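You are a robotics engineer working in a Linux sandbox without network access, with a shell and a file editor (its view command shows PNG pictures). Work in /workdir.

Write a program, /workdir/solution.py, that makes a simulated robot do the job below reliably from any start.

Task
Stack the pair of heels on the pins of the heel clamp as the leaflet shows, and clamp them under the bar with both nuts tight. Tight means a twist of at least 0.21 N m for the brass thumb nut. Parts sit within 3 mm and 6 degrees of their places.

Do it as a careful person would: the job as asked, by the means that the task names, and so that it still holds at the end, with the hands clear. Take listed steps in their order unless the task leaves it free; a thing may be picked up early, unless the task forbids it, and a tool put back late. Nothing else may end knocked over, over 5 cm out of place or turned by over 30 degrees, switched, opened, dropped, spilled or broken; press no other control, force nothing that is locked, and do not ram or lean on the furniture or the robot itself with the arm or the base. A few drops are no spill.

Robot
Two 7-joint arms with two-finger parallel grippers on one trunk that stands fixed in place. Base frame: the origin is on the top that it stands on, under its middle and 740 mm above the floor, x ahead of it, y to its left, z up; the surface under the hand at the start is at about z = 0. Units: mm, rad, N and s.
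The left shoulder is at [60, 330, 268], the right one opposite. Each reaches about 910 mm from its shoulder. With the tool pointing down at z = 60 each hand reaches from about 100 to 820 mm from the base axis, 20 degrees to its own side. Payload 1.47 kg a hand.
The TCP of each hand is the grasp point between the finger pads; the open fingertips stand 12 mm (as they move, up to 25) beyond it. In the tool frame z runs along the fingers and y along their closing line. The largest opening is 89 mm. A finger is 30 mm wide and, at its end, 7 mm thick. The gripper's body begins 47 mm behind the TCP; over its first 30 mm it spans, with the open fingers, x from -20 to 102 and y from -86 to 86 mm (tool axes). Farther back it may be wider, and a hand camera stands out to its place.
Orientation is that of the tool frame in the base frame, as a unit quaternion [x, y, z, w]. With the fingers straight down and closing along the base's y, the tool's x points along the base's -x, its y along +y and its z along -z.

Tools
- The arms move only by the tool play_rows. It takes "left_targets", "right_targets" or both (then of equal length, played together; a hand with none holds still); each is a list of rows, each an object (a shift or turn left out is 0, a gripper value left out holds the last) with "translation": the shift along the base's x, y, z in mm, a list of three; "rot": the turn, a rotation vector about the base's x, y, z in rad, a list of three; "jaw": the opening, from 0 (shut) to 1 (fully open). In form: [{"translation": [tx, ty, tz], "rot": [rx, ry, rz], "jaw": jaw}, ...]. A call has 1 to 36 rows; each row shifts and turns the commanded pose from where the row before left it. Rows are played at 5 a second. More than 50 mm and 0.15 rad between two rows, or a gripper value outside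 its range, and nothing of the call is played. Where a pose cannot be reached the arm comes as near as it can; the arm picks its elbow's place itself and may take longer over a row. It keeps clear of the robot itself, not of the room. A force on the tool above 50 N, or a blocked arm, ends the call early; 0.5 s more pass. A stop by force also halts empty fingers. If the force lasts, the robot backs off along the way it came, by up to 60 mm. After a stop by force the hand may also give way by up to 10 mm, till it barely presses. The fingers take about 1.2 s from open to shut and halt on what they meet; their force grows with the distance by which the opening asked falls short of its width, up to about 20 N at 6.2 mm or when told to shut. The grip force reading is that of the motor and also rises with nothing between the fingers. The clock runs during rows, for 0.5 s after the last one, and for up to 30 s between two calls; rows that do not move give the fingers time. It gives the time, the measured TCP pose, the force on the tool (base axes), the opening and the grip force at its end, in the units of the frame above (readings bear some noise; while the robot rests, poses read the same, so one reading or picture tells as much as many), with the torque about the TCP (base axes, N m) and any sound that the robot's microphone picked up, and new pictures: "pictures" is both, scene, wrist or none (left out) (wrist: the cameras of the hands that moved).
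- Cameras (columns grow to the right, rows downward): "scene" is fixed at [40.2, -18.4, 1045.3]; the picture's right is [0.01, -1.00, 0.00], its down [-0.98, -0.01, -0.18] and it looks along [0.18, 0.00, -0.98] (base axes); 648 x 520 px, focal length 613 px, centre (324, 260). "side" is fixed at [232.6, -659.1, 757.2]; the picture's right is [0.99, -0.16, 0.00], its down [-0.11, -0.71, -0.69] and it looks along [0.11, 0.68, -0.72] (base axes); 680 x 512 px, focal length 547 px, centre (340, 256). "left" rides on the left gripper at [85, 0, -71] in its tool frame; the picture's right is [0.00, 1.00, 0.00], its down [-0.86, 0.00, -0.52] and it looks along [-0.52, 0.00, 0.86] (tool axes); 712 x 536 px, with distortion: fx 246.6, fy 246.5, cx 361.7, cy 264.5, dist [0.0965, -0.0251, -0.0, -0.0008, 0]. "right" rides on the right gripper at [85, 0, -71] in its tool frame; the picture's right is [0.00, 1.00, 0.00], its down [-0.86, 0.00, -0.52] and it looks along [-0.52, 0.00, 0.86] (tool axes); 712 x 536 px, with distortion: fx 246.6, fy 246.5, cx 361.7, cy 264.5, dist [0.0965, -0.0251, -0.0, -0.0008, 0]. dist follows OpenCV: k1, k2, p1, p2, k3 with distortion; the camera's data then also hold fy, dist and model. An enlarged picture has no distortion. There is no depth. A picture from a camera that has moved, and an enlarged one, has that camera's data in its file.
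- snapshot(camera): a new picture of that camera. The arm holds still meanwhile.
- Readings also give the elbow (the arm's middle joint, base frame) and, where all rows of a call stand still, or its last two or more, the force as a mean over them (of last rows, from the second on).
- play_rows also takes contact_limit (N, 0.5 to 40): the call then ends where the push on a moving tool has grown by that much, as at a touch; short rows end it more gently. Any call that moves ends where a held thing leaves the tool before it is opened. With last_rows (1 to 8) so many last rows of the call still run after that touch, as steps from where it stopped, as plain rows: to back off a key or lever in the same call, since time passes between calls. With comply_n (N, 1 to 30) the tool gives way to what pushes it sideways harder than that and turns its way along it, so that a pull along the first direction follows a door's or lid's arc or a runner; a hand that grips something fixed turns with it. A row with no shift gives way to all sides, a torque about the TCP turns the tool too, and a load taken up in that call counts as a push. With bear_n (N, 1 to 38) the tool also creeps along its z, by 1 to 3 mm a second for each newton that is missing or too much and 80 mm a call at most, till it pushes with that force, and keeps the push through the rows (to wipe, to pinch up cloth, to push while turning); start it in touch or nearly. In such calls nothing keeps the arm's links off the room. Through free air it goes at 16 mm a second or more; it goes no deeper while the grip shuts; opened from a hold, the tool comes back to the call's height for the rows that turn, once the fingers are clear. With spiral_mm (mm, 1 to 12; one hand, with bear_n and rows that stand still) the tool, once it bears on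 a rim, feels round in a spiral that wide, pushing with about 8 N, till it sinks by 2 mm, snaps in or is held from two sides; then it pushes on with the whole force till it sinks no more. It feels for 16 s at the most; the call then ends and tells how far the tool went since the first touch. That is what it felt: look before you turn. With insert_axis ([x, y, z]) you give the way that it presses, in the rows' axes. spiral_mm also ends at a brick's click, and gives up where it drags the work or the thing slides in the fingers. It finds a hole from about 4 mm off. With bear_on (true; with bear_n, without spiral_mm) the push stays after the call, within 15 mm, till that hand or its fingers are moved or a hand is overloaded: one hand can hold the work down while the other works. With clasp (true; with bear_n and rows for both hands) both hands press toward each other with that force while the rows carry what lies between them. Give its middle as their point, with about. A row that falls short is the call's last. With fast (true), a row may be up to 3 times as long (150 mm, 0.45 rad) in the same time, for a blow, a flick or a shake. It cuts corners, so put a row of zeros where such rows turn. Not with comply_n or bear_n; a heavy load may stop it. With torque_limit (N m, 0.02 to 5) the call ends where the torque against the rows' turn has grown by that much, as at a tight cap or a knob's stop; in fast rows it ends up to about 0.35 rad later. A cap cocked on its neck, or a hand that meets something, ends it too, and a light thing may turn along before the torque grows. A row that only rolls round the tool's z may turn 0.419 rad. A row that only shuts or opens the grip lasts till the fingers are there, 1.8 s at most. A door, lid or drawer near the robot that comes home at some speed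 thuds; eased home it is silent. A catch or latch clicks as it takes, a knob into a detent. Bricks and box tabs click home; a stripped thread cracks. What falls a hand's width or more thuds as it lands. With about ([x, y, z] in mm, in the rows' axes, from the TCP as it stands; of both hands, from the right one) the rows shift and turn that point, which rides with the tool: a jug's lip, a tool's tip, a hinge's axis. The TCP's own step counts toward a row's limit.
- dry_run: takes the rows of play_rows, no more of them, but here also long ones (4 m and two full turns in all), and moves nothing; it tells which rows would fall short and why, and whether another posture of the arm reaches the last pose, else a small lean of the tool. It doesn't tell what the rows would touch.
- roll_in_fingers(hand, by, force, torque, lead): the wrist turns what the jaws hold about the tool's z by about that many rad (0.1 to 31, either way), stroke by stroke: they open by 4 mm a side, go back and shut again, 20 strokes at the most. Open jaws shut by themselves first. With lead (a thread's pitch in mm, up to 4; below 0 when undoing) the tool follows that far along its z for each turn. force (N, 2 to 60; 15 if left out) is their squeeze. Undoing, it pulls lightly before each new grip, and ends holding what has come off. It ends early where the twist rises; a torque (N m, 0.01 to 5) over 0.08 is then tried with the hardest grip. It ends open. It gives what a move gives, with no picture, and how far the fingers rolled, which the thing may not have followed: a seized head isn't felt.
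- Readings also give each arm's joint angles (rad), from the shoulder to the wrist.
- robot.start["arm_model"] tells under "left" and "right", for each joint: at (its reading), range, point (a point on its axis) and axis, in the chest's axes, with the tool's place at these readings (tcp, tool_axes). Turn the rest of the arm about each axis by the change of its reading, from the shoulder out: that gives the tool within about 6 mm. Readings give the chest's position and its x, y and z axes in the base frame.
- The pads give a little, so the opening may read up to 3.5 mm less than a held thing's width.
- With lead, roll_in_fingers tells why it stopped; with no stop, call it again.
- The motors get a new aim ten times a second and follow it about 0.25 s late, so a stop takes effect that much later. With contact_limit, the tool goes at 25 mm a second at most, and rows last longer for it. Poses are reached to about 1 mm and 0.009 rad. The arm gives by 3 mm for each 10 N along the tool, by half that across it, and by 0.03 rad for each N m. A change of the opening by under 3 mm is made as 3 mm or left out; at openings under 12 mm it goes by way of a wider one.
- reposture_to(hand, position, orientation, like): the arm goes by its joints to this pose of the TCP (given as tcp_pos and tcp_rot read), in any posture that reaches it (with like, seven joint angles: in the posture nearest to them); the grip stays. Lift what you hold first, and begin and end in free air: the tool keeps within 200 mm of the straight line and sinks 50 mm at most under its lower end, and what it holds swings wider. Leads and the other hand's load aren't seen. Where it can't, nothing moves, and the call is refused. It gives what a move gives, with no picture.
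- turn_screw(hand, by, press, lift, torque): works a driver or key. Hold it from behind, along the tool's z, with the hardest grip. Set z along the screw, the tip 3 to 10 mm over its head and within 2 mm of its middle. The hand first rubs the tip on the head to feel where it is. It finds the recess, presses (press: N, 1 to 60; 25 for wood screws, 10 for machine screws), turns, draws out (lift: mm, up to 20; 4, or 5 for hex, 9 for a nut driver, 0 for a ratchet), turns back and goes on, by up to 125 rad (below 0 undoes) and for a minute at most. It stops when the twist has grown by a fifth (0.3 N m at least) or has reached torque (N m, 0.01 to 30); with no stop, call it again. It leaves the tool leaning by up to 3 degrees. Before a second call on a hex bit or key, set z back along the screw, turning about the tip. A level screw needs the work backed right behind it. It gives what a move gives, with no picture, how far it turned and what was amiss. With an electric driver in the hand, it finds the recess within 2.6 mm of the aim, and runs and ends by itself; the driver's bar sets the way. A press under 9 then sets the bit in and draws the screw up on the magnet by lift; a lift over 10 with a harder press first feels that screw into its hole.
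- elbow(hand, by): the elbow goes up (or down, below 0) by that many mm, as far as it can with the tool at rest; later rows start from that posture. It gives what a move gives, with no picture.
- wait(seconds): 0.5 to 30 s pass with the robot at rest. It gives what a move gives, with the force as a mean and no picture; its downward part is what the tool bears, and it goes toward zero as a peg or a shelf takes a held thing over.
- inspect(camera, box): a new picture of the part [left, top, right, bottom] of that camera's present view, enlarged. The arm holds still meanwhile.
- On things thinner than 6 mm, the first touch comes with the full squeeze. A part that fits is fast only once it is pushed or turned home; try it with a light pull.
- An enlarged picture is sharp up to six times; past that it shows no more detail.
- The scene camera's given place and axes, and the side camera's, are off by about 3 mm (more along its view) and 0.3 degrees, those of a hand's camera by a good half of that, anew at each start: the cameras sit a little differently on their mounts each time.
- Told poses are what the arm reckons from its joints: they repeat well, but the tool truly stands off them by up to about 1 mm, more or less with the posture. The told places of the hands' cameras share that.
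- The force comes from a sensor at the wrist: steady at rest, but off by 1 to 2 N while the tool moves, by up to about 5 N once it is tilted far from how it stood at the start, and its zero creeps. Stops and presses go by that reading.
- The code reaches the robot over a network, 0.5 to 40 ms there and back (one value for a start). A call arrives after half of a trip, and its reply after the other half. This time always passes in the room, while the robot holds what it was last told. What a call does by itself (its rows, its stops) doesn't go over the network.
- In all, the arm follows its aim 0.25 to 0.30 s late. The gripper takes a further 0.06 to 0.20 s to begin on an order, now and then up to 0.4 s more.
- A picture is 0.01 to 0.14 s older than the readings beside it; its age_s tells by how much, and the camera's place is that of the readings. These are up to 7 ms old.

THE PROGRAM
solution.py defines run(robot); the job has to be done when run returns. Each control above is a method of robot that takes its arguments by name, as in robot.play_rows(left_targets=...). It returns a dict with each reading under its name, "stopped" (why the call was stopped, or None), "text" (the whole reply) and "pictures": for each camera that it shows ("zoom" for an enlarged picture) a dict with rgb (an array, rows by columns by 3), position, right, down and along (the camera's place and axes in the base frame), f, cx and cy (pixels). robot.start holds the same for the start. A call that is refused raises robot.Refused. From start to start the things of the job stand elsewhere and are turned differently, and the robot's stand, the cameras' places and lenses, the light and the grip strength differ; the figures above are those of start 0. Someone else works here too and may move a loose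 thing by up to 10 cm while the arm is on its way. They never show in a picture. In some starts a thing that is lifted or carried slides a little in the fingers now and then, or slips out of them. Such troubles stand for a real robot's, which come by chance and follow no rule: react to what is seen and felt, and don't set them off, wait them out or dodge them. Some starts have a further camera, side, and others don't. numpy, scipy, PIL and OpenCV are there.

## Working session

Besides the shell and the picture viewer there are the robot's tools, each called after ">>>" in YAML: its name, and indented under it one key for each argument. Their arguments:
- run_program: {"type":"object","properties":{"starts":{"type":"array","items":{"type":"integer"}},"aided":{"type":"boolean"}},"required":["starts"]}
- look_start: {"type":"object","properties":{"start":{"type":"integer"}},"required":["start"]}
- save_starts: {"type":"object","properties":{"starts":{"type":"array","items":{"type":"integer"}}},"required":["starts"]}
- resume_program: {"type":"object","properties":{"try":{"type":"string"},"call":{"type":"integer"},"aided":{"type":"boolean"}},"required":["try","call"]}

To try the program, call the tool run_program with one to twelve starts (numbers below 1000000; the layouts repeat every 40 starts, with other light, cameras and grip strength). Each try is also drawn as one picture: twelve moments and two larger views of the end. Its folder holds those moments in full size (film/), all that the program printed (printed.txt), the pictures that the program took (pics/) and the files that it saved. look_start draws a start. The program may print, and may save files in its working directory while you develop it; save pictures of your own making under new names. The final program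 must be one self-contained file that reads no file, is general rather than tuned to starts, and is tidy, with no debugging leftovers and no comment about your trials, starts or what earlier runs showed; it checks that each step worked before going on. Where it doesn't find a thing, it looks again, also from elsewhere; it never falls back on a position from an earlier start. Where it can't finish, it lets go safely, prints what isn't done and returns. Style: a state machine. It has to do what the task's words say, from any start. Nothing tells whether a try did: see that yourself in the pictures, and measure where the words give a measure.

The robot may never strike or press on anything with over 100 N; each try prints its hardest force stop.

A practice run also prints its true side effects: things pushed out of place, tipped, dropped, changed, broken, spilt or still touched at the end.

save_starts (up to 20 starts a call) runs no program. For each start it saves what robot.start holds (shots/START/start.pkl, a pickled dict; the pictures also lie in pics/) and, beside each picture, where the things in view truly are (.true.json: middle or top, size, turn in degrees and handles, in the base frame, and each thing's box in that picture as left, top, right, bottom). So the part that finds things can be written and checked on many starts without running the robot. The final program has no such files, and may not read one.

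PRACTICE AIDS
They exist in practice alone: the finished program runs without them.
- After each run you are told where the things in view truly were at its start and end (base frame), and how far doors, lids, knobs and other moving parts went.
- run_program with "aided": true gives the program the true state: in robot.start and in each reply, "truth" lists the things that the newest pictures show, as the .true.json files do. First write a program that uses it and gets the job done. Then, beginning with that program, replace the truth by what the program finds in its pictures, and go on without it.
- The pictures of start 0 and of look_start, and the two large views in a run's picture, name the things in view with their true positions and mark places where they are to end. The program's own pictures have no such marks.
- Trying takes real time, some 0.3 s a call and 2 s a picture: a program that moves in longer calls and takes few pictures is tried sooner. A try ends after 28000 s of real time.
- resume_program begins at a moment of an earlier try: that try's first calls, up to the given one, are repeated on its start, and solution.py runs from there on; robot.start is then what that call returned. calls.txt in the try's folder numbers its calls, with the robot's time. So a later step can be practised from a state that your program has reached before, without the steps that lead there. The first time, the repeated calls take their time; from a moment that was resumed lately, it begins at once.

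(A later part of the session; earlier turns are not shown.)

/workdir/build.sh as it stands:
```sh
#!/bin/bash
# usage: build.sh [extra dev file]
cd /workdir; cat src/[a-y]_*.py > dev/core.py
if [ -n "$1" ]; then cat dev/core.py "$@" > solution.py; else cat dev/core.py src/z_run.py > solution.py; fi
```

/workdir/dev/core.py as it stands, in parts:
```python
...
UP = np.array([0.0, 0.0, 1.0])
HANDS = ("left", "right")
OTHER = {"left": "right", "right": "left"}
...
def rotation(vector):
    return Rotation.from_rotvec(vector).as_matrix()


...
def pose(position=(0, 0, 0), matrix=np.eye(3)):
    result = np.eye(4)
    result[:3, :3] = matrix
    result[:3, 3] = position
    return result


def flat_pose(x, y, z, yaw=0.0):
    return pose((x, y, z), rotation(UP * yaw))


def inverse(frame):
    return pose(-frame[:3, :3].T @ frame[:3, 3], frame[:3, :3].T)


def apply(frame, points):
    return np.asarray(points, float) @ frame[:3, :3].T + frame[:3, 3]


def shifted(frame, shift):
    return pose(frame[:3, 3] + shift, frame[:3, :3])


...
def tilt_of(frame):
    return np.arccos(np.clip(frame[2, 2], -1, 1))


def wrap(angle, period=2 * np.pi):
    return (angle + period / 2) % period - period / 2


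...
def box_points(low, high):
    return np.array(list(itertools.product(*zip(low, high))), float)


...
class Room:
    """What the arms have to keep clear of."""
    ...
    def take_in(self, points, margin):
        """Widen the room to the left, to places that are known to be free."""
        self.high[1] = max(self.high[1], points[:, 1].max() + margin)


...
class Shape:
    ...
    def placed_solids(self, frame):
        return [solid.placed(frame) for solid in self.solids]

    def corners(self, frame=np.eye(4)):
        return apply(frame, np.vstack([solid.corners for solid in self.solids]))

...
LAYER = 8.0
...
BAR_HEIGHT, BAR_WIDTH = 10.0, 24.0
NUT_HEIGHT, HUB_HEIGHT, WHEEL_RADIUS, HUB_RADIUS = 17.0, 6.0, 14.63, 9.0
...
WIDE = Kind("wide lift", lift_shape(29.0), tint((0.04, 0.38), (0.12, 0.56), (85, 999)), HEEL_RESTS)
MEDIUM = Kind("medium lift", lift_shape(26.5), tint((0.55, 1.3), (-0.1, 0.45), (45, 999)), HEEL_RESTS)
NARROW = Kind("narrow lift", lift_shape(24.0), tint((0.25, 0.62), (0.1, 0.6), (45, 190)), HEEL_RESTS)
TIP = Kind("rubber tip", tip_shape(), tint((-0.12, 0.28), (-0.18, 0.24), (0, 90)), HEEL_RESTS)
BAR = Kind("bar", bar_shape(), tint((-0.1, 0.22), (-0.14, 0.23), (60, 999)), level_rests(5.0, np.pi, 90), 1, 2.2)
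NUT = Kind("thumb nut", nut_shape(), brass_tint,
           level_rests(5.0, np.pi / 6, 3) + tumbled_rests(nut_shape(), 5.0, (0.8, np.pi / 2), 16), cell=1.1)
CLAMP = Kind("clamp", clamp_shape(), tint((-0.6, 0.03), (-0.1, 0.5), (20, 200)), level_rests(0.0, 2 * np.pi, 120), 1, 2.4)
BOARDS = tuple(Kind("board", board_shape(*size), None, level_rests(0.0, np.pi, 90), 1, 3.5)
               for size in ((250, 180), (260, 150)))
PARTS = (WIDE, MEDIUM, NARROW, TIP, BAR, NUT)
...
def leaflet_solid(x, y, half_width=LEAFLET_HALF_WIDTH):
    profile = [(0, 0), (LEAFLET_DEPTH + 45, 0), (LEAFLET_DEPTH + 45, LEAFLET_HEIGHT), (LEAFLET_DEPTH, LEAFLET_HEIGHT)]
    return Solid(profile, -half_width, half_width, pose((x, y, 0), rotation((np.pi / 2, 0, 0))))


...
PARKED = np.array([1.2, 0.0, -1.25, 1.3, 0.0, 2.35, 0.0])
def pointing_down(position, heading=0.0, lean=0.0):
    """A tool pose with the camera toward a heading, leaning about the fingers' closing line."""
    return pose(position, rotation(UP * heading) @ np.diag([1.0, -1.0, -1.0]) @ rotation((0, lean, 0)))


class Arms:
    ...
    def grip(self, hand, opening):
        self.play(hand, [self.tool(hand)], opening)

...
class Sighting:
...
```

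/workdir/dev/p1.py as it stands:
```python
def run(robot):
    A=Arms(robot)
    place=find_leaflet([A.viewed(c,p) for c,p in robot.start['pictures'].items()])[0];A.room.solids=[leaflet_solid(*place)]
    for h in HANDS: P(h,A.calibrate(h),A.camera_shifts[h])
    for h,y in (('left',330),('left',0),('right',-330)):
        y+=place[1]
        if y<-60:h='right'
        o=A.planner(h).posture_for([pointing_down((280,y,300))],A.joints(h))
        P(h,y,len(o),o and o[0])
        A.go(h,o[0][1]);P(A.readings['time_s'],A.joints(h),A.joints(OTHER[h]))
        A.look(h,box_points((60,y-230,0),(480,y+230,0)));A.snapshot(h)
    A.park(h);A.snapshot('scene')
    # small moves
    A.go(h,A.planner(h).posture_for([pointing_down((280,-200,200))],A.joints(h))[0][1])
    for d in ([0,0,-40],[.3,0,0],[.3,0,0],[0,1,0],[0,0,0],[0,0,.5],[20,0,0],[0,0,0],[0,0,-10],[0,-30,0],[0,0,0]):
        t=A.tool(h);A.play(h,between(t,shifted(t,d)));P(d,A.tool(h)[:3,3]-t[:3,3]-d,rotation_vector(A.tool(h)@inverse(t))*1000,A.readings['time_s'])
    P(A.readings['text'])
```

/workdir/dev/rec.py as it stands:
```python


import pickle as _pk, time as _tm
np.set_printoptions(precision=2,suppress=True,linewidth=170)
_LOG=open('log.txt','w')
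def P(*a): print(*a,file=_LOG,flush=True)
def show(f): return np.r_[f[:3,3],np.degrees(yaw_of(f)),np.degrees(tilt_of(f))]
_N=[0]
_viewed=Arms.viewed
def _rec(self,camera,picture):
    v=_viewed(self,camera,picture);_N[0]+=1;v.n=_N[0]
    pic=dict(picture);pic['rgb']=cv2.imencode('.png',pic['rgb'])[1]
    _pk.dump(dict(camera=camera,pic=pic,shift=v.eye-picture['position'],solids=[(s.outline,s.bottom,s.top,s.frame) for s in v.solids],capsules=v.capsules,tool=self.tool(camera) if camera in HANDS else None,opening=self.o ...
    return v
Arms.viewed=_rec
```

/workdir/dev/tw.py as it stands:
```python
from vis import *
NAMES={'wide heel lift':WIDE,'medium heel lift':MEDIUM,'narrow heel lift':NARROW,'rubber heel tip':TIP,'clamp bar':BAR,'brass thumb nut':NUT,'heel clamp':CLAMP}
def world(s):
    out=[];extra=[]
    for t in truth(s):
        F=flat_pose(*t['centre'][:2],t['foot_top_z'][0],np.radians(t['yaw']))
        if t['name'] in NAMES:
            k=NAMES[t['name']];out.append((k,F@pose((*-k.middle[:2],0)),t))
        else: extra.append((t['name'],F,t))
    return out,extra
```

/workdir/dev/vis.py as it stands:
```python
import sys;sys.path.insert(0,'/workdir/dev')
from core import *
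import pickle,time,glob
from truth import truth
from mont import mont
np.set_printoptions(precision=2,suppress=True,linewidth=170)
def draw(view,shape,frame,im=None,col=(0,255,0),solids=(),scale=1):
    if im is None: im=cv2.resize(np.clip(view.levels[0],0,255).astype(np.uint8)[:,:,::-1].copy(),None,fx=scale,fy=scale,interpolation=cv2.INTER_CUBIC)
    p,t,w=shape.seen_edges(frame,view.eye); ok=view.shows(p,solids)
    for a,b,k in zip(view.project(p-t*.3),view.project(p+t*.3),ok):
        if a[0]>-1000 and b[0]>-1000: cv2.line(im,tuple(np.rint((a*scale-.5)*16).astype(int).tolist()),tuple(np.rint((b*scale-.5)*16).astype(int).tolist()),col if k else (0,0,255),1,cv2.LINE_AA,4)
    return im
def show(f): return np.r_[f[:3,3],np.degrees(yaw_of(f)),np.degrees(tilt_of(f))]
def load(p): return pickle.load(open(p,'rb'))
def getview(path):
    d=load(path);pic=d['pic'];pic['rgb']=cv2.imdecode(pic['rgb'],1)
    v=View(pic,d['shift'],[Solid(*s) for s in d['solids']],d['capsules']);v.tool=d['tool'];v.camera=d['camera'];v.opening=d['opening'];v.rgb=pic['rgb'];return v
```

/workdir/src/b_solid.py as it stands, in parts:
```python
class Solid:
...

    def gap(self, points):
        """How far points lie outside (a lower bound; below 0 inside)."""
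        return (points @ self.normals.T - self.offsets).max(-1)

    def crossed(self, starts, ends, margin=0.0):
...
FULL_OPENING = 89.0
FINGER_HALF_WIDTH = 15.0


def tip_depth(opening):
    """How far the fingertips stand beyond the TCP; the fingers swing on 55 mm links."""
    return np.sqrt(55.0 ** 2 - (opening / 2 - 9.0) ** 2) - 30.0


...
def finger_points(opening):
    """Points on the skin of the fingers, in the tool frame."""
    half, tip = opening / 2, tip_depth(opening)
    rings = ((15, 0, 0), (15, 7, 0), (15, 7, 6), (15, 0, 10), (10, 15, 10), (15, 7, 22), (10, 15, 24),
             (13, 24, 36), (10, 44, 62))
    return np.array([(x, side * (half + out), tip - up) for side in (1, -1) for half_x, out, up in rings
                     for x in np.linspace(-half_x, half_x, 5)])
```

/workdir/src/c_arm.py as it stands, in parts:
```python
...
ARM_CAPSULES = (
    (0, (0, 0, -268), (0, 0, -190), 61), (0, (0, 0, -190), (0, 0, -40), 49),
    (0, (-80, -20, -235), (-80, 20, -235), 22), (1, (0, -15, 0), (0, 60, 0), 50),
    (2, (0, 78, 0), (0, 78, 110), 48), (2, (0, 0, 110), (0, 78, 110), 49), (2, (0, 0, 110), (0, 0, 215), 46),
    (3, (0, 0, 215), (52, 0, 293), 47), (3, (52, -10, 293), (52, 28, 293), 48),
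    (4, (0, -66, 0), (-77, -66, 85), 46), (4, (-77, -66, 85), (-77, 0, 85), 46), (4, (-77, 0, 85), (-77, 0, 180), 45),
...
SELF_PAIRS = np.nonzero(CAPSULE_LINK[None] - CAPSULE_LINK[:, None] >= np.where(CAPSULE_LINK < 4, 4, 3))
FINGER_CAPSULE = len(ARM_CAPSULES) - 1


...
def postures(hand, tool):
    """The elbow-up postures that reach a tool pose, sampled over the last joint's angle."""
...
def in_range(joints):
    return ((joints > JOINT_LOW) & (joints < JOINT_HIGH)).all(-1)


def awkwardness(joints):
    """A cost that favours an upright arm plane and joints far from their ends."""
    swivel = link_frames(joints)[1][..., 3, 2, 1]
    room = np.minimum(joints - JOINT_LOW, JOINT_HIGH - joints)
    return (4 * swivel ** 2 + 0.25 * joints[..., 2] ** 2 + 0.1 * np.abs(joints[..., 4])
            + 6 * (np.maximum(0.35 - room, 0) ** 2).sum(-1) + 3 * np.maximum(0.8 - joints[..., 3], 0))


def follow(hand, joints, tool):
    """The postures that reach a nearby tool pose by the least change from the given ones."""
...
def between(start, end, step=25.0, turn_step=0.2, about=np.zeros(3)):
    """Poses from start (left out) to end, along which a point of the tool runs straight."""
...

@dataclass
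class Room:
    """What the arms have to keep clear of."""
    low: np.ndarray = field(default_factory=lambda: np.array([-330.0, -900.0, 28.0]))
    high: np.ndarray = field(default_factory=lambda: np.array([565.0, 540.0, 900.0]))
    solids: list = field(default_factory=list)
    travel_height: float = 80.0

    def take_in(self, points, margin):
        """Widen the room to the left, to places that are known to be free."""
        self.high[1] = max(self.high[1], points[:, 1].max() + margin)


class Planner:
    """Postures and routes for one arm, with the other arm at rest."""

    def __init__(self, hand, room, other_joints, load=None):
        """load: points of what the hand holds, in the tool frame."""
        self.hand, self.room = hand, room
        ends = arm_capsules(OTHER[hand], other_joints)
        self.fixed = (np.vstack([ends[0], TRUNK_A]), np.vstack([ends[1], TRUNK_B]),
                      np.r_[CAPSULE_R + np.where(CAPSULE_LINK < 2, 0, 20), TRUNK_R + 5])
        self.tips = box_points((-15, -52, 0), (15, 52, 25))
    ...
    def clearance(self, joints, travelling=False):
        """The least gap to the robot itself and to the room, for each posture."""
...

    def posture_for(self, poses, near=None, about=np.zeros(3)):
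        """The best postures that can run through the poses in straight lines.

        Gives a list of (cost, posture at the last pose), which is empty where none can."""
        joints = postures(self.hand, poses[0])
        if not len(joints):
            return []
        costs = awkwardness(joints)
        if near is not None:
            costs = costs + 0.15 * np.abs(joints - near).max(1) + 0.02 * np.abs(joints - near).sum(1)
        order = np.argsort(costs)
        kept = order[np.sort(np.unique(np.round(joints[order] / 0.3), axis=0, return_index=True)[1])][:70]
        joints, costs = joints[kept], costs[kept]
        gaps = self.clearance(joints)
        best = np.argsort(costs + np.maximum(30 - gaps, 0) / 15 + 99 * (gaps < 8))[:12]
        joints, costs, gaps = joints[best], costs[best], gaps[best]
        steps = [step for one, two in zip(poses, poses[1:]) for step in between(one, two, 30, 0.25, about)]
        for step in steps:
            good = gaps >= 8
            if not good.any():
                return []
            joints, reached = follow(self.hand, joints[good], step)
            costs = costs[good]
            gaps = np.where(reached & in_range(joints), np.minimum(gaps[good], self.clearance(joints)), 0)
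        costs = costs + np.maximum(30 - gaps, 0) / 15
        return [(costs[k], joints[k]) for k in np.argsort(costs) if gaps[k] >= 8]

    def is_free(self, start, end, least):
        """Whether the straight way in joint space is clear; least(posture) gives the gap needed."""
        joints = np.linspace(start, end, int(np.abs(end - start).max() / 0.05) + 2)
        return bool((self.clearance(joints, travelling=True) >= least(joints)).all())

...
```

```bash
cd /workdir; python3 - <<'E'
p='/workdir/src/c_arm.py';s=open(p).read()
i=s.index('    def posture_for');j=s.index('    def is_free')
s=s[:i]+'''    def runs(self, poses, near=None):
        """The best ways of running through poses, each a small step from the one before.

        Gives their costs, their postures at each pose, and their least gaps up to each pose."""
        joints = postures(self.hand, poses[0])
        costs = awkwardness(joints)
        if near is not None:
            costs = costs + 0.15 * np.abs(joints - near).max(1) + 0.02 * np.abs(joints - near).sum(1)
        order = np.argsort(costs)
        kept = order[np.sort(np.unique(np.round(joints[order] / 0.3), axis=0, return_index=True)[1])][:60]
        if not len(kept):
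            return costs, np.zeros((0, len(poses), 7)), np.zeros((0, len(poses)))
        gaps = self.clearance(joints[kept])
        best = np.argsort(costs[kept] + crowding(gaps))[:10]
        ways, gaps = [joints[kept][best]], [gaps[best]]
        for step in poses[1:]:
            joints, reached = follow(self.hand, ways[-1], step) if gaps[-1].max() >= LEAST_GAP else (ways[-1], False)
            ways.append(joints)
            fine = reached & in_range(joints)
            gaps.append(np.where(fine, np.minimum(gaps[-1], self.clearance(joints) if fine.any() else 0), 0))
        return costs[kept][best], np.stack(ways, 1), np.stack(gaps, 1)

    def run(self, poses, near=None):
        """The best way through poses in straight lines, or None where there is none."""
        steps = poses[:1] + [step for one, two in zip(poses, poses[1:]) for step in between(one, two, 35, 0.25)]
        costs, ways, gaps = self.runs(steps, near)
        if not (gaps[:, -1] >= LEAST_GAP).any():
            return None
        costs = costs + crowding(gaps[:, -1])
        return Run(costs.min(), ways[costs.argmin(), 0], ways[costs.argmin(), -1])

'''+s[j:]
s=s.replace('''class Planner:
''','''@dataclass
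class Run:
    """A way of running through some poses: its cost and its first and last postures."""
    cost: float
    first: np.ndarray
    last: np.ndarray


def crowding(gaps):
    return np.maximum(30 - gaps, 0) / 15 + 99 * (gaps < LEAST_GAP)


class Planner:
''')
s=s.replace("FINGER_CAPSULE = len(ARM_CAPSULES) - 1\n","LEAST_GAP = 8.0\n")
open(p,'w').write(s)
p='/workdir/src/b_solid.py';s=open(p).read()
s=s.replace("FINGER_HALF_WIDTH = 15.0\n","")
s=s.replace('''    rings = ((15, 0, 0), (15, 7, 0), (15, 7, 6), (15, 0, 10), (10, 15, 10), (15, 7, 22), (10, 15, 24),
             (13, 24, 36), (10, 44, 62))''','''    rings = ((13, 0, 0), (13, 7, 0), (15, 0, 2), (15, 7, 2), (15, 7, 8), (15, 0, 10), (10, 15, 10), (15, 7, 22),
             (10, 15, 24), (13, 24, 36), (10, 44, 62))''')
s=s.replace('''    def gap(self, points):
        """How far points lie outside (a lower bound; below 0 inside)."""
        return (points @ self.normals.T - self.offsets).max(-1)
''','''    def gap(self, points, widening=0.0):
        """How far points lie outside (a lower bound; below 0 inside), with the outline widened."""
        heights = points @ self.normals.T - self.offsets
        return np.maximum(heights[..., :-2].max(-1) - widening, heights[..., -2:].max(-1))
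''')
open(p,'w').write(s)
E
cat > src/h_grips.py <<'E'


# --------------------------------------------------------------------------- grips

TIP_GAP = 1.5           # the fingertips stay this far above what a part lies on
HOVER = 100.0           # from this far off a part is examined
NUT_GRIP_WIDTH = 2 * WHEEL_RADIUS * np.cos(np.pi / 12)
WHEEL_MIDDLE = np.array([0.0, 0.0, (HUB_HEIGHT + NUT_HEIGHT) / 2])
BODY_POINTS = np.vstack([box_points((-36, -55, -120), (36, 55, -46)), box_points((-70, -20, -118), (-60, 20, -78)),
                         box_points((70, -22, -95), (110, 22, -60))])


@dataclass
class Grip:
    held: np.ndarray    # the part's pose in the tool frame
    width: float
    cost: float

    def tool(self, frame):
        """The tool's pose with the part at a pose."""
        return frame @ inverse(self.held)


def grip_at(middle, heading, lean, slide, width, cost, up=UP, floor=0.0):
    """A grip about a point of a part, as deep as it may be without going below a floor along up."""
    tool = pointing_down(middle, heading, lean) @ pose((slide, 0, 0))
    height = (apply(tool, finger_points(width)) @ up).min() - floor
    return Grip(inverse(tool @ pose((0, 0, (TIP_GAP - height) / (tool[:3, 2] @ up)))), width, cost)


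def upright_grips(kind, floor=0.0):
    """The grips on a part that lies the right way up, the best first."""
    if kind is NUT:
        lines = [(WHEEL_MIDDLE, heading, NUT_GRIP_WIDTH, 0.0) for heading in (np.arange(12) + 0.5) * np.pi / 6]
    elif kind is BAR:
        lines = [((side * off, 0, BAR_HEIGHT / 2), heading, BAR_WIDTH, cost) for heading, side in ((0, 1), (np.pi, -1))
                 for off, cost in ((8, 0.0), (25, 1.5), (-15, 2.0))]
    else:
        length, width = (kind.high - kind.low)[1::-1]
        lines = [((0, kind.middle[1], LAYER / 2), heading, length, 0.0) for heading in (0, np.pi)]
        lines += [((0, -2, LAYER / 2), heading, width, 0.7) for heading in (np.pi / 2, -np.pi / 2)]
    if kind is NUT:
        stances = [(0, 0, 0.0)] + [(way * lean, -way * slide, cost) for way in (1, -1)
                                   for lean, slide, cost in ((0.2, 0, 1.2), (0.35, 2, 2.2), (0.5, 4, 3.5))]
    else:
        stances = [(0, 0, 0.0)] + [(way * lean, -way * slide, cost) for way in (1, -1)
                                   for lean, slide, cost in ((0, 7, 0.9), (0.17, 5, 1.5), (0.35, 7, 3.0))]
    grips = [grip_at(middle, heading, lean, slide, width, cost + more, floor=floor)
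             for middle, heading, width, cost in lines for lean, slide, more in stances]
    return sorted(grips, key=lambda grip: grip.cost)


def righting_grips(frame):
    """The grips on a nut that has fallen over: across its wheel, with the closing line level."""
    up, tilt = frame[2, :3], tilt_of(frame)
    heading = np.arctan2(up[1], up[0])
    floor = (NUT.shape.corners() @ up).min()
    return [grip_at(WHEEL_MIDDLE, heading + turn, -way * (tilt - share), 0, NUT_GRIP_WIDTH, 2 * share, up, floor)
            for share in (0.0, 0.25, 0.5, 0.75) if share < tilt for turn, way in ((0, 1), (np.pi, -1))]


def hand_is_clear(tool, openings, solids):
    """Whether the gripper has room at a pose, at each opening and on its last stretch there."""
    fingers = np.vstack([finger_points(opening) for opening in openings])
    fingers = apply(tool, np.vstack([fingers, fingers - 12 * UP]))
    body = apply(tool, BODY_POINTS)
    return (fingers[:, 2].min() > -0.5 and body[:, 2].min() > 15
            and all(solid.gap(fingers, 2.5).min() > -0.5 and solid.gap(body).min() > 8 for solid in solids))


def raised(tool, points, height):
    """The tool's pose straight above, with points of its frame at least at a height."""
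    return shifted(tool, UP * max(height - apply(tool, points)[:, 2].min(), 20.0))
E
cat > dev/t7.py <<'E'
from tw import *
for g in upright_grips(WIDE)[:1]+upright_grips(WIDE)[-2:]+upright_grips(NUT)[-2:]:
    T=g.tool(np.eye(4));F=apply(T,finger_points(g.width));print(show(T),F[F[:,2].argmin()],T[:3,2])
for t in(.8,1.57):
  F=flat_pose(0,0,0,1.)@pose(matrix=rotation((0,t,0)))
  for g in righting_grips(F):
    T=g.tool(F);print(t,'pick z',T[:3,2],'x',T[:3,0],'y',T[:3,1],'c in tool',apply(g.held,WHEEL_MIDDLE)-[0,0,tip_depth(g.width)],'axis in tool',g.held[:3,2])
E
./build.sh dev/rec.py dev/p1.py; python3 dev/t7.py
```

```text
[  0.    3.5  23.3   0.  180. ] [-13.  -24.    1.5] [ 0.  0. -1.]
[ -0.    13.45  25.91  90.   159.95] [-29.    18.38   1.5 ] [ 0.   -0.34 -0.94]
[  0.   -17.45  25.91  90.   159.95] [-29.   -22.38   1.5 ] [-0.    0.34 -0.94]
[-13.88   3.72  29.46 165.   151.35] [-17.09 -10.05   1.5 ] [ 0.46 -0.12 -0.88]
[ 13.88  -3.72  29.46 165.   151.35] [  9.78 -17.25   1.5 ] [-0.46  0.12 -0.88]
0.8 pick z [-0. -0. -1.] x [-0.54 -0.84  0.  ] y [-0.84  0.54 -0.  ] c in tool [ -0.     0.   -12.97] axis in tool [-0.72  0.   -0.7 ]
0.8 pick z [ 0. -0. -1.] x [ 0.54  0.84 -0.  ] y [ 0.84 -0.54  0.  ] c in tool [  0.     0.   -12.97] axis in tool [ 0.72  0.   -0.7 ]
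0.8 pick z [-0.13 -0.21 -0.97] x [-0.52 -0.82  0.25] y [-0.84  0.54 -0.  ] c in tool [  0.     0.   -10.06] axis in tool [-0.52  0.   -0.85]
0.8 pick z [-0.13 -0.21 -0.97] x [ 0.52  0.82 -0.25] y [ 0.84 -0.54  0.  ] c in tool [  0.    -0.   -10.06] axis in tool [ 0.52  0.   -0.85]
0.8 pick z [-0.26 -0.4  -0.88] x [-0.47 -0.74  0.48] y [-0.84  0.54 -0.  ] c in tool [ 0.    0.   -7.68] axis in tool [-0.3   0.   -0.96]
0.8 pick z [-0.26 -0.4  -0.88] x [ 0.47  0.74 -0.48] y [ 0.84 -0.54  0.  ] c in tool [-0.    0.   -7.68] axis in tool [ 0.3   0.   -0.96]
0.8 pick z [-0.37 -0.57 -0.73] x [-0.4  -0.62  0.68] y [-0.84  0.54 -0.  ] c in tool [ 0.   -0.   -5.61] axis in tool [-0.05  0.   -1.  ]
0.8 pick z [-0.37 -0.57 -0.73] x [ 0.4   0.62 -0.68] y [ 0.84 -0.54  0.  ] c in tool [ 0.    0.   -5.61] axis in tool [ 0.05  0.   -1.  ]
1.57 pick z [ 0. -0. -1.] x [-0.54 -0.84  0.  ] y [-0.84  0.54 -0.  ] c in tool [  0.    0.  -12.2] axis in tool [-1.  0. -0.]
1.57 pick z [ 0. -0. -1.] x [ 0.54  0.84 -0.  ] y [ 0.84 -0.54  0.  ] c in tool [  0.    0.  -12.2] axis in tool [ 1.  0. -0.]
1.57 pick z [-0.13 -0.21 -0.97] x [-0.52 -0.82  0.25] y [-0.84  0.54 -0.  ] c in tool [ 0.    0.   -9.28] axis in tool [-0.97  0.   -0.25]
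1.57 pick z [-0.13 -0.21 -0.97] x [ 0.52  0.82 -0.25] y [ 0.84 -0.54  0.  ] c in tool [-0.    0.   -9.28] axis in tool [ 0.97  0.   -0.25]
1.57 pick z [-0.26 -0.4  -0.88] x [-0.47 -0.74  0.48] y [-0.84  0.54 -0.  ] c in tool [ 0.   0.  -6.8] axis in tool [-0.88  0.   -0.48]
1.57 pick z [-0.26 -0.4  -0.88] x [ 0.47  0.74 -0.48] y [ 0.84 -0.54  0.  ] c in tool [-0.   0.  -6.8] axis in tool [ 0.88  0.   -0.48]
1.57 pick z [-0.37 -0.57 -0.73] x [-0.4  -0.62  0.68] y [-0.84  0.54 -0.  ] c in tool [ 0.    0.   -4.57] axis in tool [-0.73  0.   -0.68]
1.57 pick z [-0.37 -0.57 -0.73] x [ 0.4   0.62 -0.68] y [ 0.84 -0.54  0.  ] c in tool [ 0.    0.   -4.57] axis in tool [ 0.73  0.   -0.68]
```

```bash
cd /workdir; python3 - <<'E'
p='/workdir/src/h_grips.py';s=open(p).read()
s=s.replace("(way * lean, -way * slide, cost)","(way * lean, way * slide, cost)")
s+='''

@dataclass
class Plan:
    """How a hand takes a part to a goal."""
    hand: str
    grip: Grip
    opening: float
    goal: np.ndarray
    pick: Run
    place: Run
    cost: float


def load_points(kind, held):
    counts = np.ceil((kind.high - kind.low) / 60).astype(int) + 1
    return apply(held, list(itertools.product(*map(np.linspace, kind.low, kind.high, counts))))


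def carrying_pose(room, kind, grip, tool):
    """The pose straight above a tool pose at which the hand and its part clear everything on the bench."""
    return raised(tool, np.vstack([finger_points(grip.width), load_points(kind, grip.held)]), room.travel_height + 12)


def plan_transfer(arms, part, grips, goals, solids, hands=HANDS):
    """The cheapest plan that takes a part by one of some grips to one of its goals, or None.

    goals(hand, grip) gives pairs of a cost and a pose of the part."""
    best, places = None, {}
    for grip, hand in itertools.product(sorted(grips, key=lambda grip: grip.cost), hands):
        cost = grip.cost + (0.0 if arms.is_parked(OTHER[hand]) else 0.6)
        if best is not None and cost + 0.7 > best.cost:
            continue
        tool = grip.tool(part.frame)
        margin = next((gap for gap in (14, 10, 7) if hand_is_clear(tool, (grip.width, grip.width + gap), solids)), None)
        if margin is None:
            continue
        planner = Planner(hand, arms.room, PARKED)
        pick = planner.run([tool @ pose(-HOVER * UP), tool, carrying_pose(arms.room, part.kind, grip, tool)],
                           None if arms.is_parked(hand) else arms.joints(hand))
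        if pick is None:
            continue
        cost += pick.cost + (14 - margin) / 6
        planner.load = load_points(part.kind, grip.held)
        for more, goal in goals(hand, grip):
            end = grip.tool(goal)
            if best is not None and cost + more > best.cost or not hand_is_clear(end, (grip.width, grip.width + 7), solids):
                continue
            key = (hand, *np.round(end[:3, 3]), *np.round(end[:3, :2], 2).ravel())
            if key not in places:
                places[key] = planner.run([carrying_pose(arms.room, part.kind, grip, end), end], pick.last)
            place = places[key]
            if place is not None and (best is None or cost + more + place.cost < best.cost):
                best = Plan(hand, grip, grip.width + margin, goal, pick, place, cost + more + place.cost)
    return best


@dataclass
class Stroke:
    """How a hand turns a nut: clockwise from a heading through an angle, leaning as its grip does."""
    hand: str
    grip: Grip
    yaw: float
    angle: float
    cost: float


def plan_strokes(room, seat):
    """The best stroke of each hand for a nut on its way down to a seat, the best first."""
    step, count = np.pi / 12, 18
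    strokes = []
    for hand in HANDS:
        planner, best = Planner(hand, room, PARKED), None
        for grip in upright_grips(NUT, floor=1.5):
            if abs(wrap(np.arctan2(*inverse(grip.held)[1::-1, 0]) - step)) > 0.1:
                continue
            if best is not None and best.cost < grip.cost + 1.5:
                break
            for yaw in np.arange(12) * 2 * step:
                tools = [grip.tool(flat_pose(*seat[:3, 3], yaw - k * step)) for k in range(count + 1)]
                costs, _, gaps = planner.runs([shifted(tools[0], UP * 60), shifted(tools[0], UP * 30)] + tools)
                for cost, row in zip(costs, gaps[:, 2:]):
                    reach = int((row >= LEAST_GAP + 2).sum()) - 1
                    if reach >= 2:
                        total = (grip.cost + cost + crowding(row[:reach + 1]) + 16 / np.maximum(np.arange(reach + 1), 0.1))
                        if best is None or total.min() < best.cost:
                            best = Stroke(hand, grip, yaw, total.argmin() * step, total.min())
        strokes += [best] if best else []
    return sorted(strokes, key=lambda stroke: stroke.cost)
'''
open(p,'w').write(s)
E
cat > dev/t8.py <<'E'
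from tw import *
class FA:
    def is_parked(s,h):return True
seats={WIDE:0,MEDIUM:1,NARROW:2,TIP:3}
for s in range(int(sys.argv[1]),40,2):
    W,X=world(s);A=FA();A.room=Room();t=[t for n,F,t in X if 'leaf' in n][0];A.room.solids=[leaflet_solid(t['centre'][0]-96.5,t['centre'][1])]
    A.room.take_in(np.array([F[:3,3] for k,F,t in W]),200)
    C=[F for k,F,t in W if k is CLAMP][0];L=f'{s}';t0=time.time()
    B=[x for n,F,t in X if 'board' in n for x in BOARDS[0 if 'lift' in n else 1].shape.placed_solids(F@flat_pose(0,0,0,np.pi/2))]
    stack=[];done=set()
    for kind in PARTS[:5]:
        for side,(k,F,t) in zip((1,-1),[w for w in W if w[0] is kind]):
            if t['tilt']:F=shifted(F,UP*(8-F[2,3]))
            seat=C@(flat_pose(side*44,0,10+8*seats[k]) if k in seats else flat_pose(0,0,42));G=[(0,seat)]+([(0,seat@flat_pose(0,0,0,np.pi))] if k is BAR else [])
            done.add(id(t));sol=B+stack+[x for j,H,u in W if id(u) not in done for x in j.shape.placed_solids(H)]
            p=plan_transfer(A,Sighting(k,F,1),upright_grips(k),lambda h,g:G,sol);stack+=k.shape.placed_solids(seat)
            L+=' NONE' if p is None else f' {p.hand[0]}{p.grip.cost:.1f}/{p.cost:.1f}'
    L+=f' ({time.time()-t0:.0f}s)';t0=time.time()
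    for side in(1,-1):
        st=plan_strokes(A.room,C@flat_pose(side*105,0,52));L+=' |'+','.join(f'{x.hand[0]}g{x.grip.cost} {np.degrees(x.angle):.0f} c{x.cost:.1f}' for x in st)
    print(L,f'({time.time()-t0:.0f}s)',flush=True)
E
./build.sh dev/rec.py dev/p1.py; export OMP_NUM_THREADS=1 OPENBLAS_NUM_THREADS=1; (timeout 550 python3 dev/t8.py 0 > /tmp/a0 2>&1 &  timeout 550 python3 dev/t8.py 1 > /tmp/a1 2>&1; wait); sort -n /tmp/a0 /tmp/a1
```

```text
0 r0.0/0.6 NONE r0.0/0.7 r0.7/2.4 r0.0/0.5 NONE l0.0/1.3 l0.7/1.5 r0.0/1.2 (16s) |rg0.0 270 c0.9,lg0.0 270 c1.0 |lg0.0 270 c2.0,rg0.0 240 c2.2 (8s)
1 NONE r0.0/0.5 l0.0/1.4 l0.0/0.5 l0.0/0.3 l0.0/0.5 r0.0/2.3 r0.0/0.5 r1.5/2.2 (8s) |lg0.0 105 c3.3,rg0.0 105 c4.2 |lg0.0 270 c0.9,rg0.0 270 c0.9 (11s)
2 NONE l0.0/1.2 r0.0/1.1 l0.0/0.4 r0.0/0.5 l0.0/0.3 r0.0/0.6 r0.0/1.5 r0.0/0.5 (5s) |rg0.0 270 c0.9,lg3.5 105 c5.8 |lg1.2 90 c4.5,rg3.5 90 c6.7 (9s)
3 l0.0/0.3 l0.0/0.5 l0.0/0.9 l0.0/0.3 l0.0/0.6 l0.7/2.2 l1.5/3.1 r0.7/2.1 r0.0/0.8 (7s) |lg0.0 270 c0.9,rg0.0 270 c0.9 |rg0.0 225 c1.5,lg1.2 75 c4.4 (8s)
4 l0.0/1.9 NONE l0.0/1.2 l0.7/1.9 l0.0/1.0 l2.2/3.7 r0.0/2.7 r0.7/2.4 r0.0/2.6 (22s) |lg0.0 270 c0.9,rg0.0 225 c2.6 |rg0.0 135 c2.9,lg1.2 75 c5.4 (8s)
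5 l0.0/0.2 l0.0/0.2 l0.7/1.1 l0.0/0.6 l0.0/0.4 l0.0/0.8 r0.0/1.7 r0.0/1.5 r0.0/1.4 (4s) |rg0.0 270 c0.9,lg0.0 270 c1.5 |lg1.2 60 c6.2,rg3.5 105 c7.0 (9s)
6 r0.0/0.9 l0.0/0.8 l0.0/1.7 l1.5/1.9 l0.0/0.7 l0.0/2.9 l3.7/5.3 l0.0/0.4 l0.0/0.3 (8s) |rg0.0 270 c0.9,lg0.0 270 c0.9 |rg1.2 90 c4.3,lg1.2 90 c4.9 (10s)
7 r0.0/0.7 l0.0/0.7 l0.0/1.4 l0.0/0.7 r0.0/0.7 r0.7/2.2 l0.0/0.6 l0.0/0.4 NONE (4s) |lg0.0 270 c0.9,rg0.0 270 c0.9 |lg0.0 255 c0.9,rg0.0 240 c1.0 (7s)
8 l0.9/2.2 l0.0/0.2 l0.0/0.4 l0.0/0.2 l0.0/0.2 l0.0/0.2 r0.0/4.2 r0.0/1.0 r1.5/2.0 (7s) |lg2.2 135 c4.8,rg0.0 90 c4.9 |lg0.0 270 c0.9,rg0.0 270 c0.9 (10s)
9 r0.0/1.3 l0.0/1.0 r0.0/1.2 l0.0/0.5 r0.0/0.5 r3.7/4.9 r0.0/2.9 r0.0/1.4 r0.0/0.5 (7s) |rg0.0 270 c1.3,lg2.2 120 c4.8 |lg1.2 120 c3.9,rg0.0 90 c5.4 (9s)
10 NONE l0.0/0.3 l0.0/0.2 l0.0/0.3 l0.0/0.1 l0.0/0.5 r0.0/2.0 r0.0/1.3 r0.0/0.7 (5s) |lg0.0 270 c0.9,rg0.0 255 c1.4 |rg0.0 270 c0.9,lg1.2 195 c2.5 (7s)
11 r0.0/1.3 l0.0/0.3 l0.0/1.0 l0.0/0.4 l0.0/0.6 l0.0/1.2 NONE r1.5/2.2 r0.0/0.6 (6s) |rg0.0 270 c0.9,lg0.0 270 c0.9 |lg0.0 270 c1.0,rg0.0 270 c2.7 (7s)
12 l0.9/2.5 r0.0/0.4 l0.0/1.0 r0.0/0.5 l0.0/0.5 r1.5/2.5 r1.5/2.8 r0.0/0.4 r0.0/0.7 (9s) |lg0.0 270 c0.9,rg0.0 195 c2.6 |rg0.0 270 c0.9,lg2.2 105 c5.2 (7s)
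13 l0.0/0.4 l3.0/4.4 l0.0/0.8 r0.7/2.0 l0.0/0.5 l0.9/2.5 r0.0/2.0 r0.7/2.5 r0.0/1.3 (17s) |lg0.0 270 c0.9,rg0.0 270 c1.2 |rg0.0 105 c4.8 (8s)
14 NONE l0.0/0.5 l0.0/0.1 l0.0/0.2 l0.0/0.2 r0.0/0.6 l3.0/4.0 r1.5/2.6 r0.0/1.7 (10s) |lg0.0 60 c5.4,rg2.2 75 c5.9 |lg0.0 270 c0.9,rg0.0 270 c0.9 (13s)
15 l0.0/0.7 l0.0/0.2 l0.0/0.7 l0.0/0.2 l0.0/0.3 l0.0/0.3 l0.0/1.8 r0.0/0.9 r0.0/0.8 (4s) |lg1.2 90 c4.4,rg2.2 75 c6.3 |rg0.0 270 c0.9,lg0.0 270 c0.9 (10s)
16 NONE l0.0/0.2 l0.0/0.6 l0.0/0.3 l0.0/0.3 r3.7/4.8 r0.0/3.5 r0.0/2.0 r0.0/1.4 (10s) |lg1.2 75 c5.1,rg0.0 90 c5.5 |lg0.0 270 c0.9,rg0.0 270 c0.9 (14s)
17 NONE l0.0/1.2 l0.0/0.6 l0.0/1.2 l0.0/0.2 r0.7/1.5 l0.0/0.3 l0.0/1.3 r0.0/0.4 (6s) |rg0.0 270 c0.9,lg0.0 270 c0.9 |rg0.0 120 c2.1,lg0.0 120 c2.5 (6s)
18 r0.0/0.4 NONE r0.0/1.2 r2.2/3.9 l0.0/0.6 r2.2/3.4 l0.0/0.4 l2.2/3.3 r0.0/0.7 (22s) |rg0.0 270 c0.9,lg0.0 270 c0.9 |lg1.2 75 c4.9,rg1.2 75 c5.0 (10s)
19 r0.0/0.3 l0.0/0.4 l0.7/1.0 l0.0/0.4 l0.0/0.3 l0.0/1.1 NONE r0.0/1.3 r0.0/0.4 (4s) |lg0.0 270 c1.0,rg0.0 270 c1.0 |lg0.0 180 c1.3,rg0.0 105 c3.1 (9s)
20 r0.9/3.0 l0.0/0.5 l0.0/0.5 r0.7/1.8 l0.0/0.3 l0.0/1.4 r3.0/4.5 l0.0/0.4 l0.0/0.2 (7s) |rg0.0 270 c0.9,lg0.0 270 c1.1 |rg0.0 270 c0.9,lg0.0 270 c1.1 (7s)
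21 r0.0/1.1 NONE r0.0/1.1 l2.2/3.5 l0.0/0.6 r1.6/4.1 l0.0/0.6 l1.6/3.0 l0.0/0.6 (21s) |lg0.0 270 c0.9,rg0.0 270 c0.9 |lg1.2 75 c5.5,rg1.2 75 c5.6 (13s)
22 r0.0/0.2 NONE l0.0/0.1 r0.7/2.8 l0.0/0.7 r3.0/6.2 l0.0/0.6 l0.7/2.3 r0.0/0.3 (18s) |lg0.0 270 c0.9,rg0.0 270 c0.9 |lg0.0 75 c4.1,rg0.0 75 c4.2 (11s)
23 r0.0/0.3 l0.0/0.5 l0.0/0.9 l0.0/0.6 l0.0/0.4 r0.0/0.5 l0.0/2.3 l0.0/0.5 r0.0/0.4 (6s) |rg0.0 90 c4.0,lg1.2 90 c4.9 |rg0.0 270 c0.9,lg0.0 270 c0.9 (11s)
24 r0.0/0.5 l0.0/0.6 l0.0/0.2 r0.0/0.3 l0.0/0.3 r3.0/3.9 l0.7/2.2 l0.0/0.2 r0.0/0.3 (6s) |rg0.0 270 c2.0,lg0.0 195 c2.3 |lg0.0 270 c1.5,rg0.0 270 c1.5 (7s)
25 r3.0/3.8 l0.0/0.3 l0.0/0.9 l0.0/0.3 l0.0/0.5 l0.0/1.1 r0.0/2.9 l1.5/1.8 r0.0/0.6 (8s) |rg0.0 270 c0.9,lg1.2 255 c2.2 |lg0.0 270 c0.9,rg0.0 225 c1.5 (8s)
26 r0.0/0.4 l0.0/1.5 l0.0/0.5 l0.0/1.1 l0.0/0.7 r0.9/2.4 l0.0/0.4 l0.0/0.6 r0.0/1.1 (6s) |rg0.0 270 c0.9,lg0.0 270 c0.9 |rg1.2 45 c7.5,lg1.2 45 c7.5 (12s)
27 l0.0/0.4 l0.0/0.2 l0.0/0.9 l0.0/0.2 l0.0/0.2 l1.6/4.2 r0.0/2.6 r0.0/1.5 r0.0/1.4 (7s) |rg0.0 225 c1.5,lg1.2 75 c4.4 |lg0.0 270 c0.9,rg0.0 180 c2.2 (7s)
28 r0.9/1.7 l0.0/0.7 l0.0/1.1 l0.0/0.5 l0.0/0.4 l0.0/0.5 l0.0/1.0 r0.9/1.7 r0.9/1.5 (5s) |lg0.0 270 c1.1,rg0.0 270 c1.1 |lg0.0 180 c1.5,rg0.0 150 c2.8 (8s)
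29 l0.0/0.4 r0.0/0.2 l0.0/0.9 r0.0/0.5 l0.0/0.3 r0.0/0.6 r0.7/2.7 r0.0/0.3 r0.0/0.5 (6s) |lg0.0 180 c1.3,rg0.0 120 c2.9 |rg0.0 270 c1.2,lg1.2 105 c3.8 (11s)
30 r0.0/0.3 l0.0/0.5 r0.0/0.3 l0.0/0.4 l0.0/0.2 r1.5/2.6 l0.0/0.9 l0.0/0.2 l0.0/1.0 (5s) |lg0.0 270 c0.9,rg0.0 270 c0.9 |rg0.0 270 c0.9,lg0.0 270 c1.0 (8s)
31 l0.0/0.7 l0.0/0.6 r0.0/0.7 l0.0/0.7 l0.0/0.4 r0.0/0.5 l0.0/1.6 l0.0/0.4 r1.5/2.1 (4s) |lg0.0 270 c0.9,rg0.0 270 c0.9 |lg0.0 270 c2.1,rg0.0 240 c2.3 (8s)
32 r3.0/4.1 l0.0/0.2 l0.0/0.8 l0.0/0.3 l0.0/0.3 r0.0/0.3 r1.6/4.9 r0.9/2.1 r0.0/0.6 (8s) |lg0.0 165 c1.5,rg0.0 105 c3.1 |rg0.0 270 c0.9,lg0.0 270 c1.1 (10s)
33 l0.0/1.7 l0.0/0.5 l0.0/1.1 l0.0/0.4 l0.0/0.5 l0.0/0.7 r0.7/3.5 l1.5/2.1 r0.0/1.5 (9s) |lg0.0 255 c0.9,rg0.0 240 c1.0 |lg0.0 210 c1.7,rg0.0 150 c3.3 (9s)
34 l0.0/1.0 r0.0/0.7 l0.0/0.3 r0.0/0.4 l0.0/0.4 r0.7/1.6 r0.0/2.6 r0.0/0.6 r0.0/0.7 (7s) |lg1.2 105 c4.6,rg3.5 105 c7.1 |rg0.0 270 c0.9,lg2.2 120 c4.2 (9s)
35 r0.0/2.1 r0.0/0.3 l0.7/1.7 r0.0/0.3 r0.0/1.4 r0.0/0.5 r1.5/3.3 r0.0/0.4 r0.0/0.7 (9s) |rg0.0 120 c3.8,lg1.2 60 c7.6 |rg0.0 270 c0.9,lg1.2 150 c3.3 (11s)
36 NONE r0.0/0.7 l0.0/0.6 r0.0/0.6 l0.0/0.3 l3.0/4.8 r0.0/2.7 r1.5/2.5 r0.0/0.8 (12s) |lg0.0 270 c1.3,rg0.0 225 c2.3 |lg0.0 270 c0.9,rg0.0 270 c0.9 (7s)
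37 r0.0/0.7 l0.0/0.4 l0.0/0.5 r0.0/0.3 l0.0/0.5 r0.7/2.3 l0.0/0.4 l0.0/0.6 r0.0/0.4 (4s) |lg0.0 270 c0.9,rg0.0 270 c0.9 |rg1.2 105 c4.6,lg1.2 105 c5.2 (12s)
38 l0.0/0.6 l0.0/1.6 l0.0/0.4 l0.0/0.9 l0.0/0.4 l0.0/0.6 r0.0/1.8 r1.5/2.4 r0.0/1.4 (7s) |rg0.0 240 c1.5,lg2.2 75 c5.9 |lg0.0 270 c0.9,rg0.0 255 c1.2 (8s)
39 r1.5/2.6 r0.0/0.8 r0.0/2.1 l0.0/0.4 r0.0/1.3 l1.6/3.7 r0.0/2.1 r0.0/0.6 r0.0/1.4 (13s) |rg0.0 150 c3.6,lg2.2 30 c11.5 |rg0.0 270 c0.9,lg1.2 180 c2.7 (9s)
```

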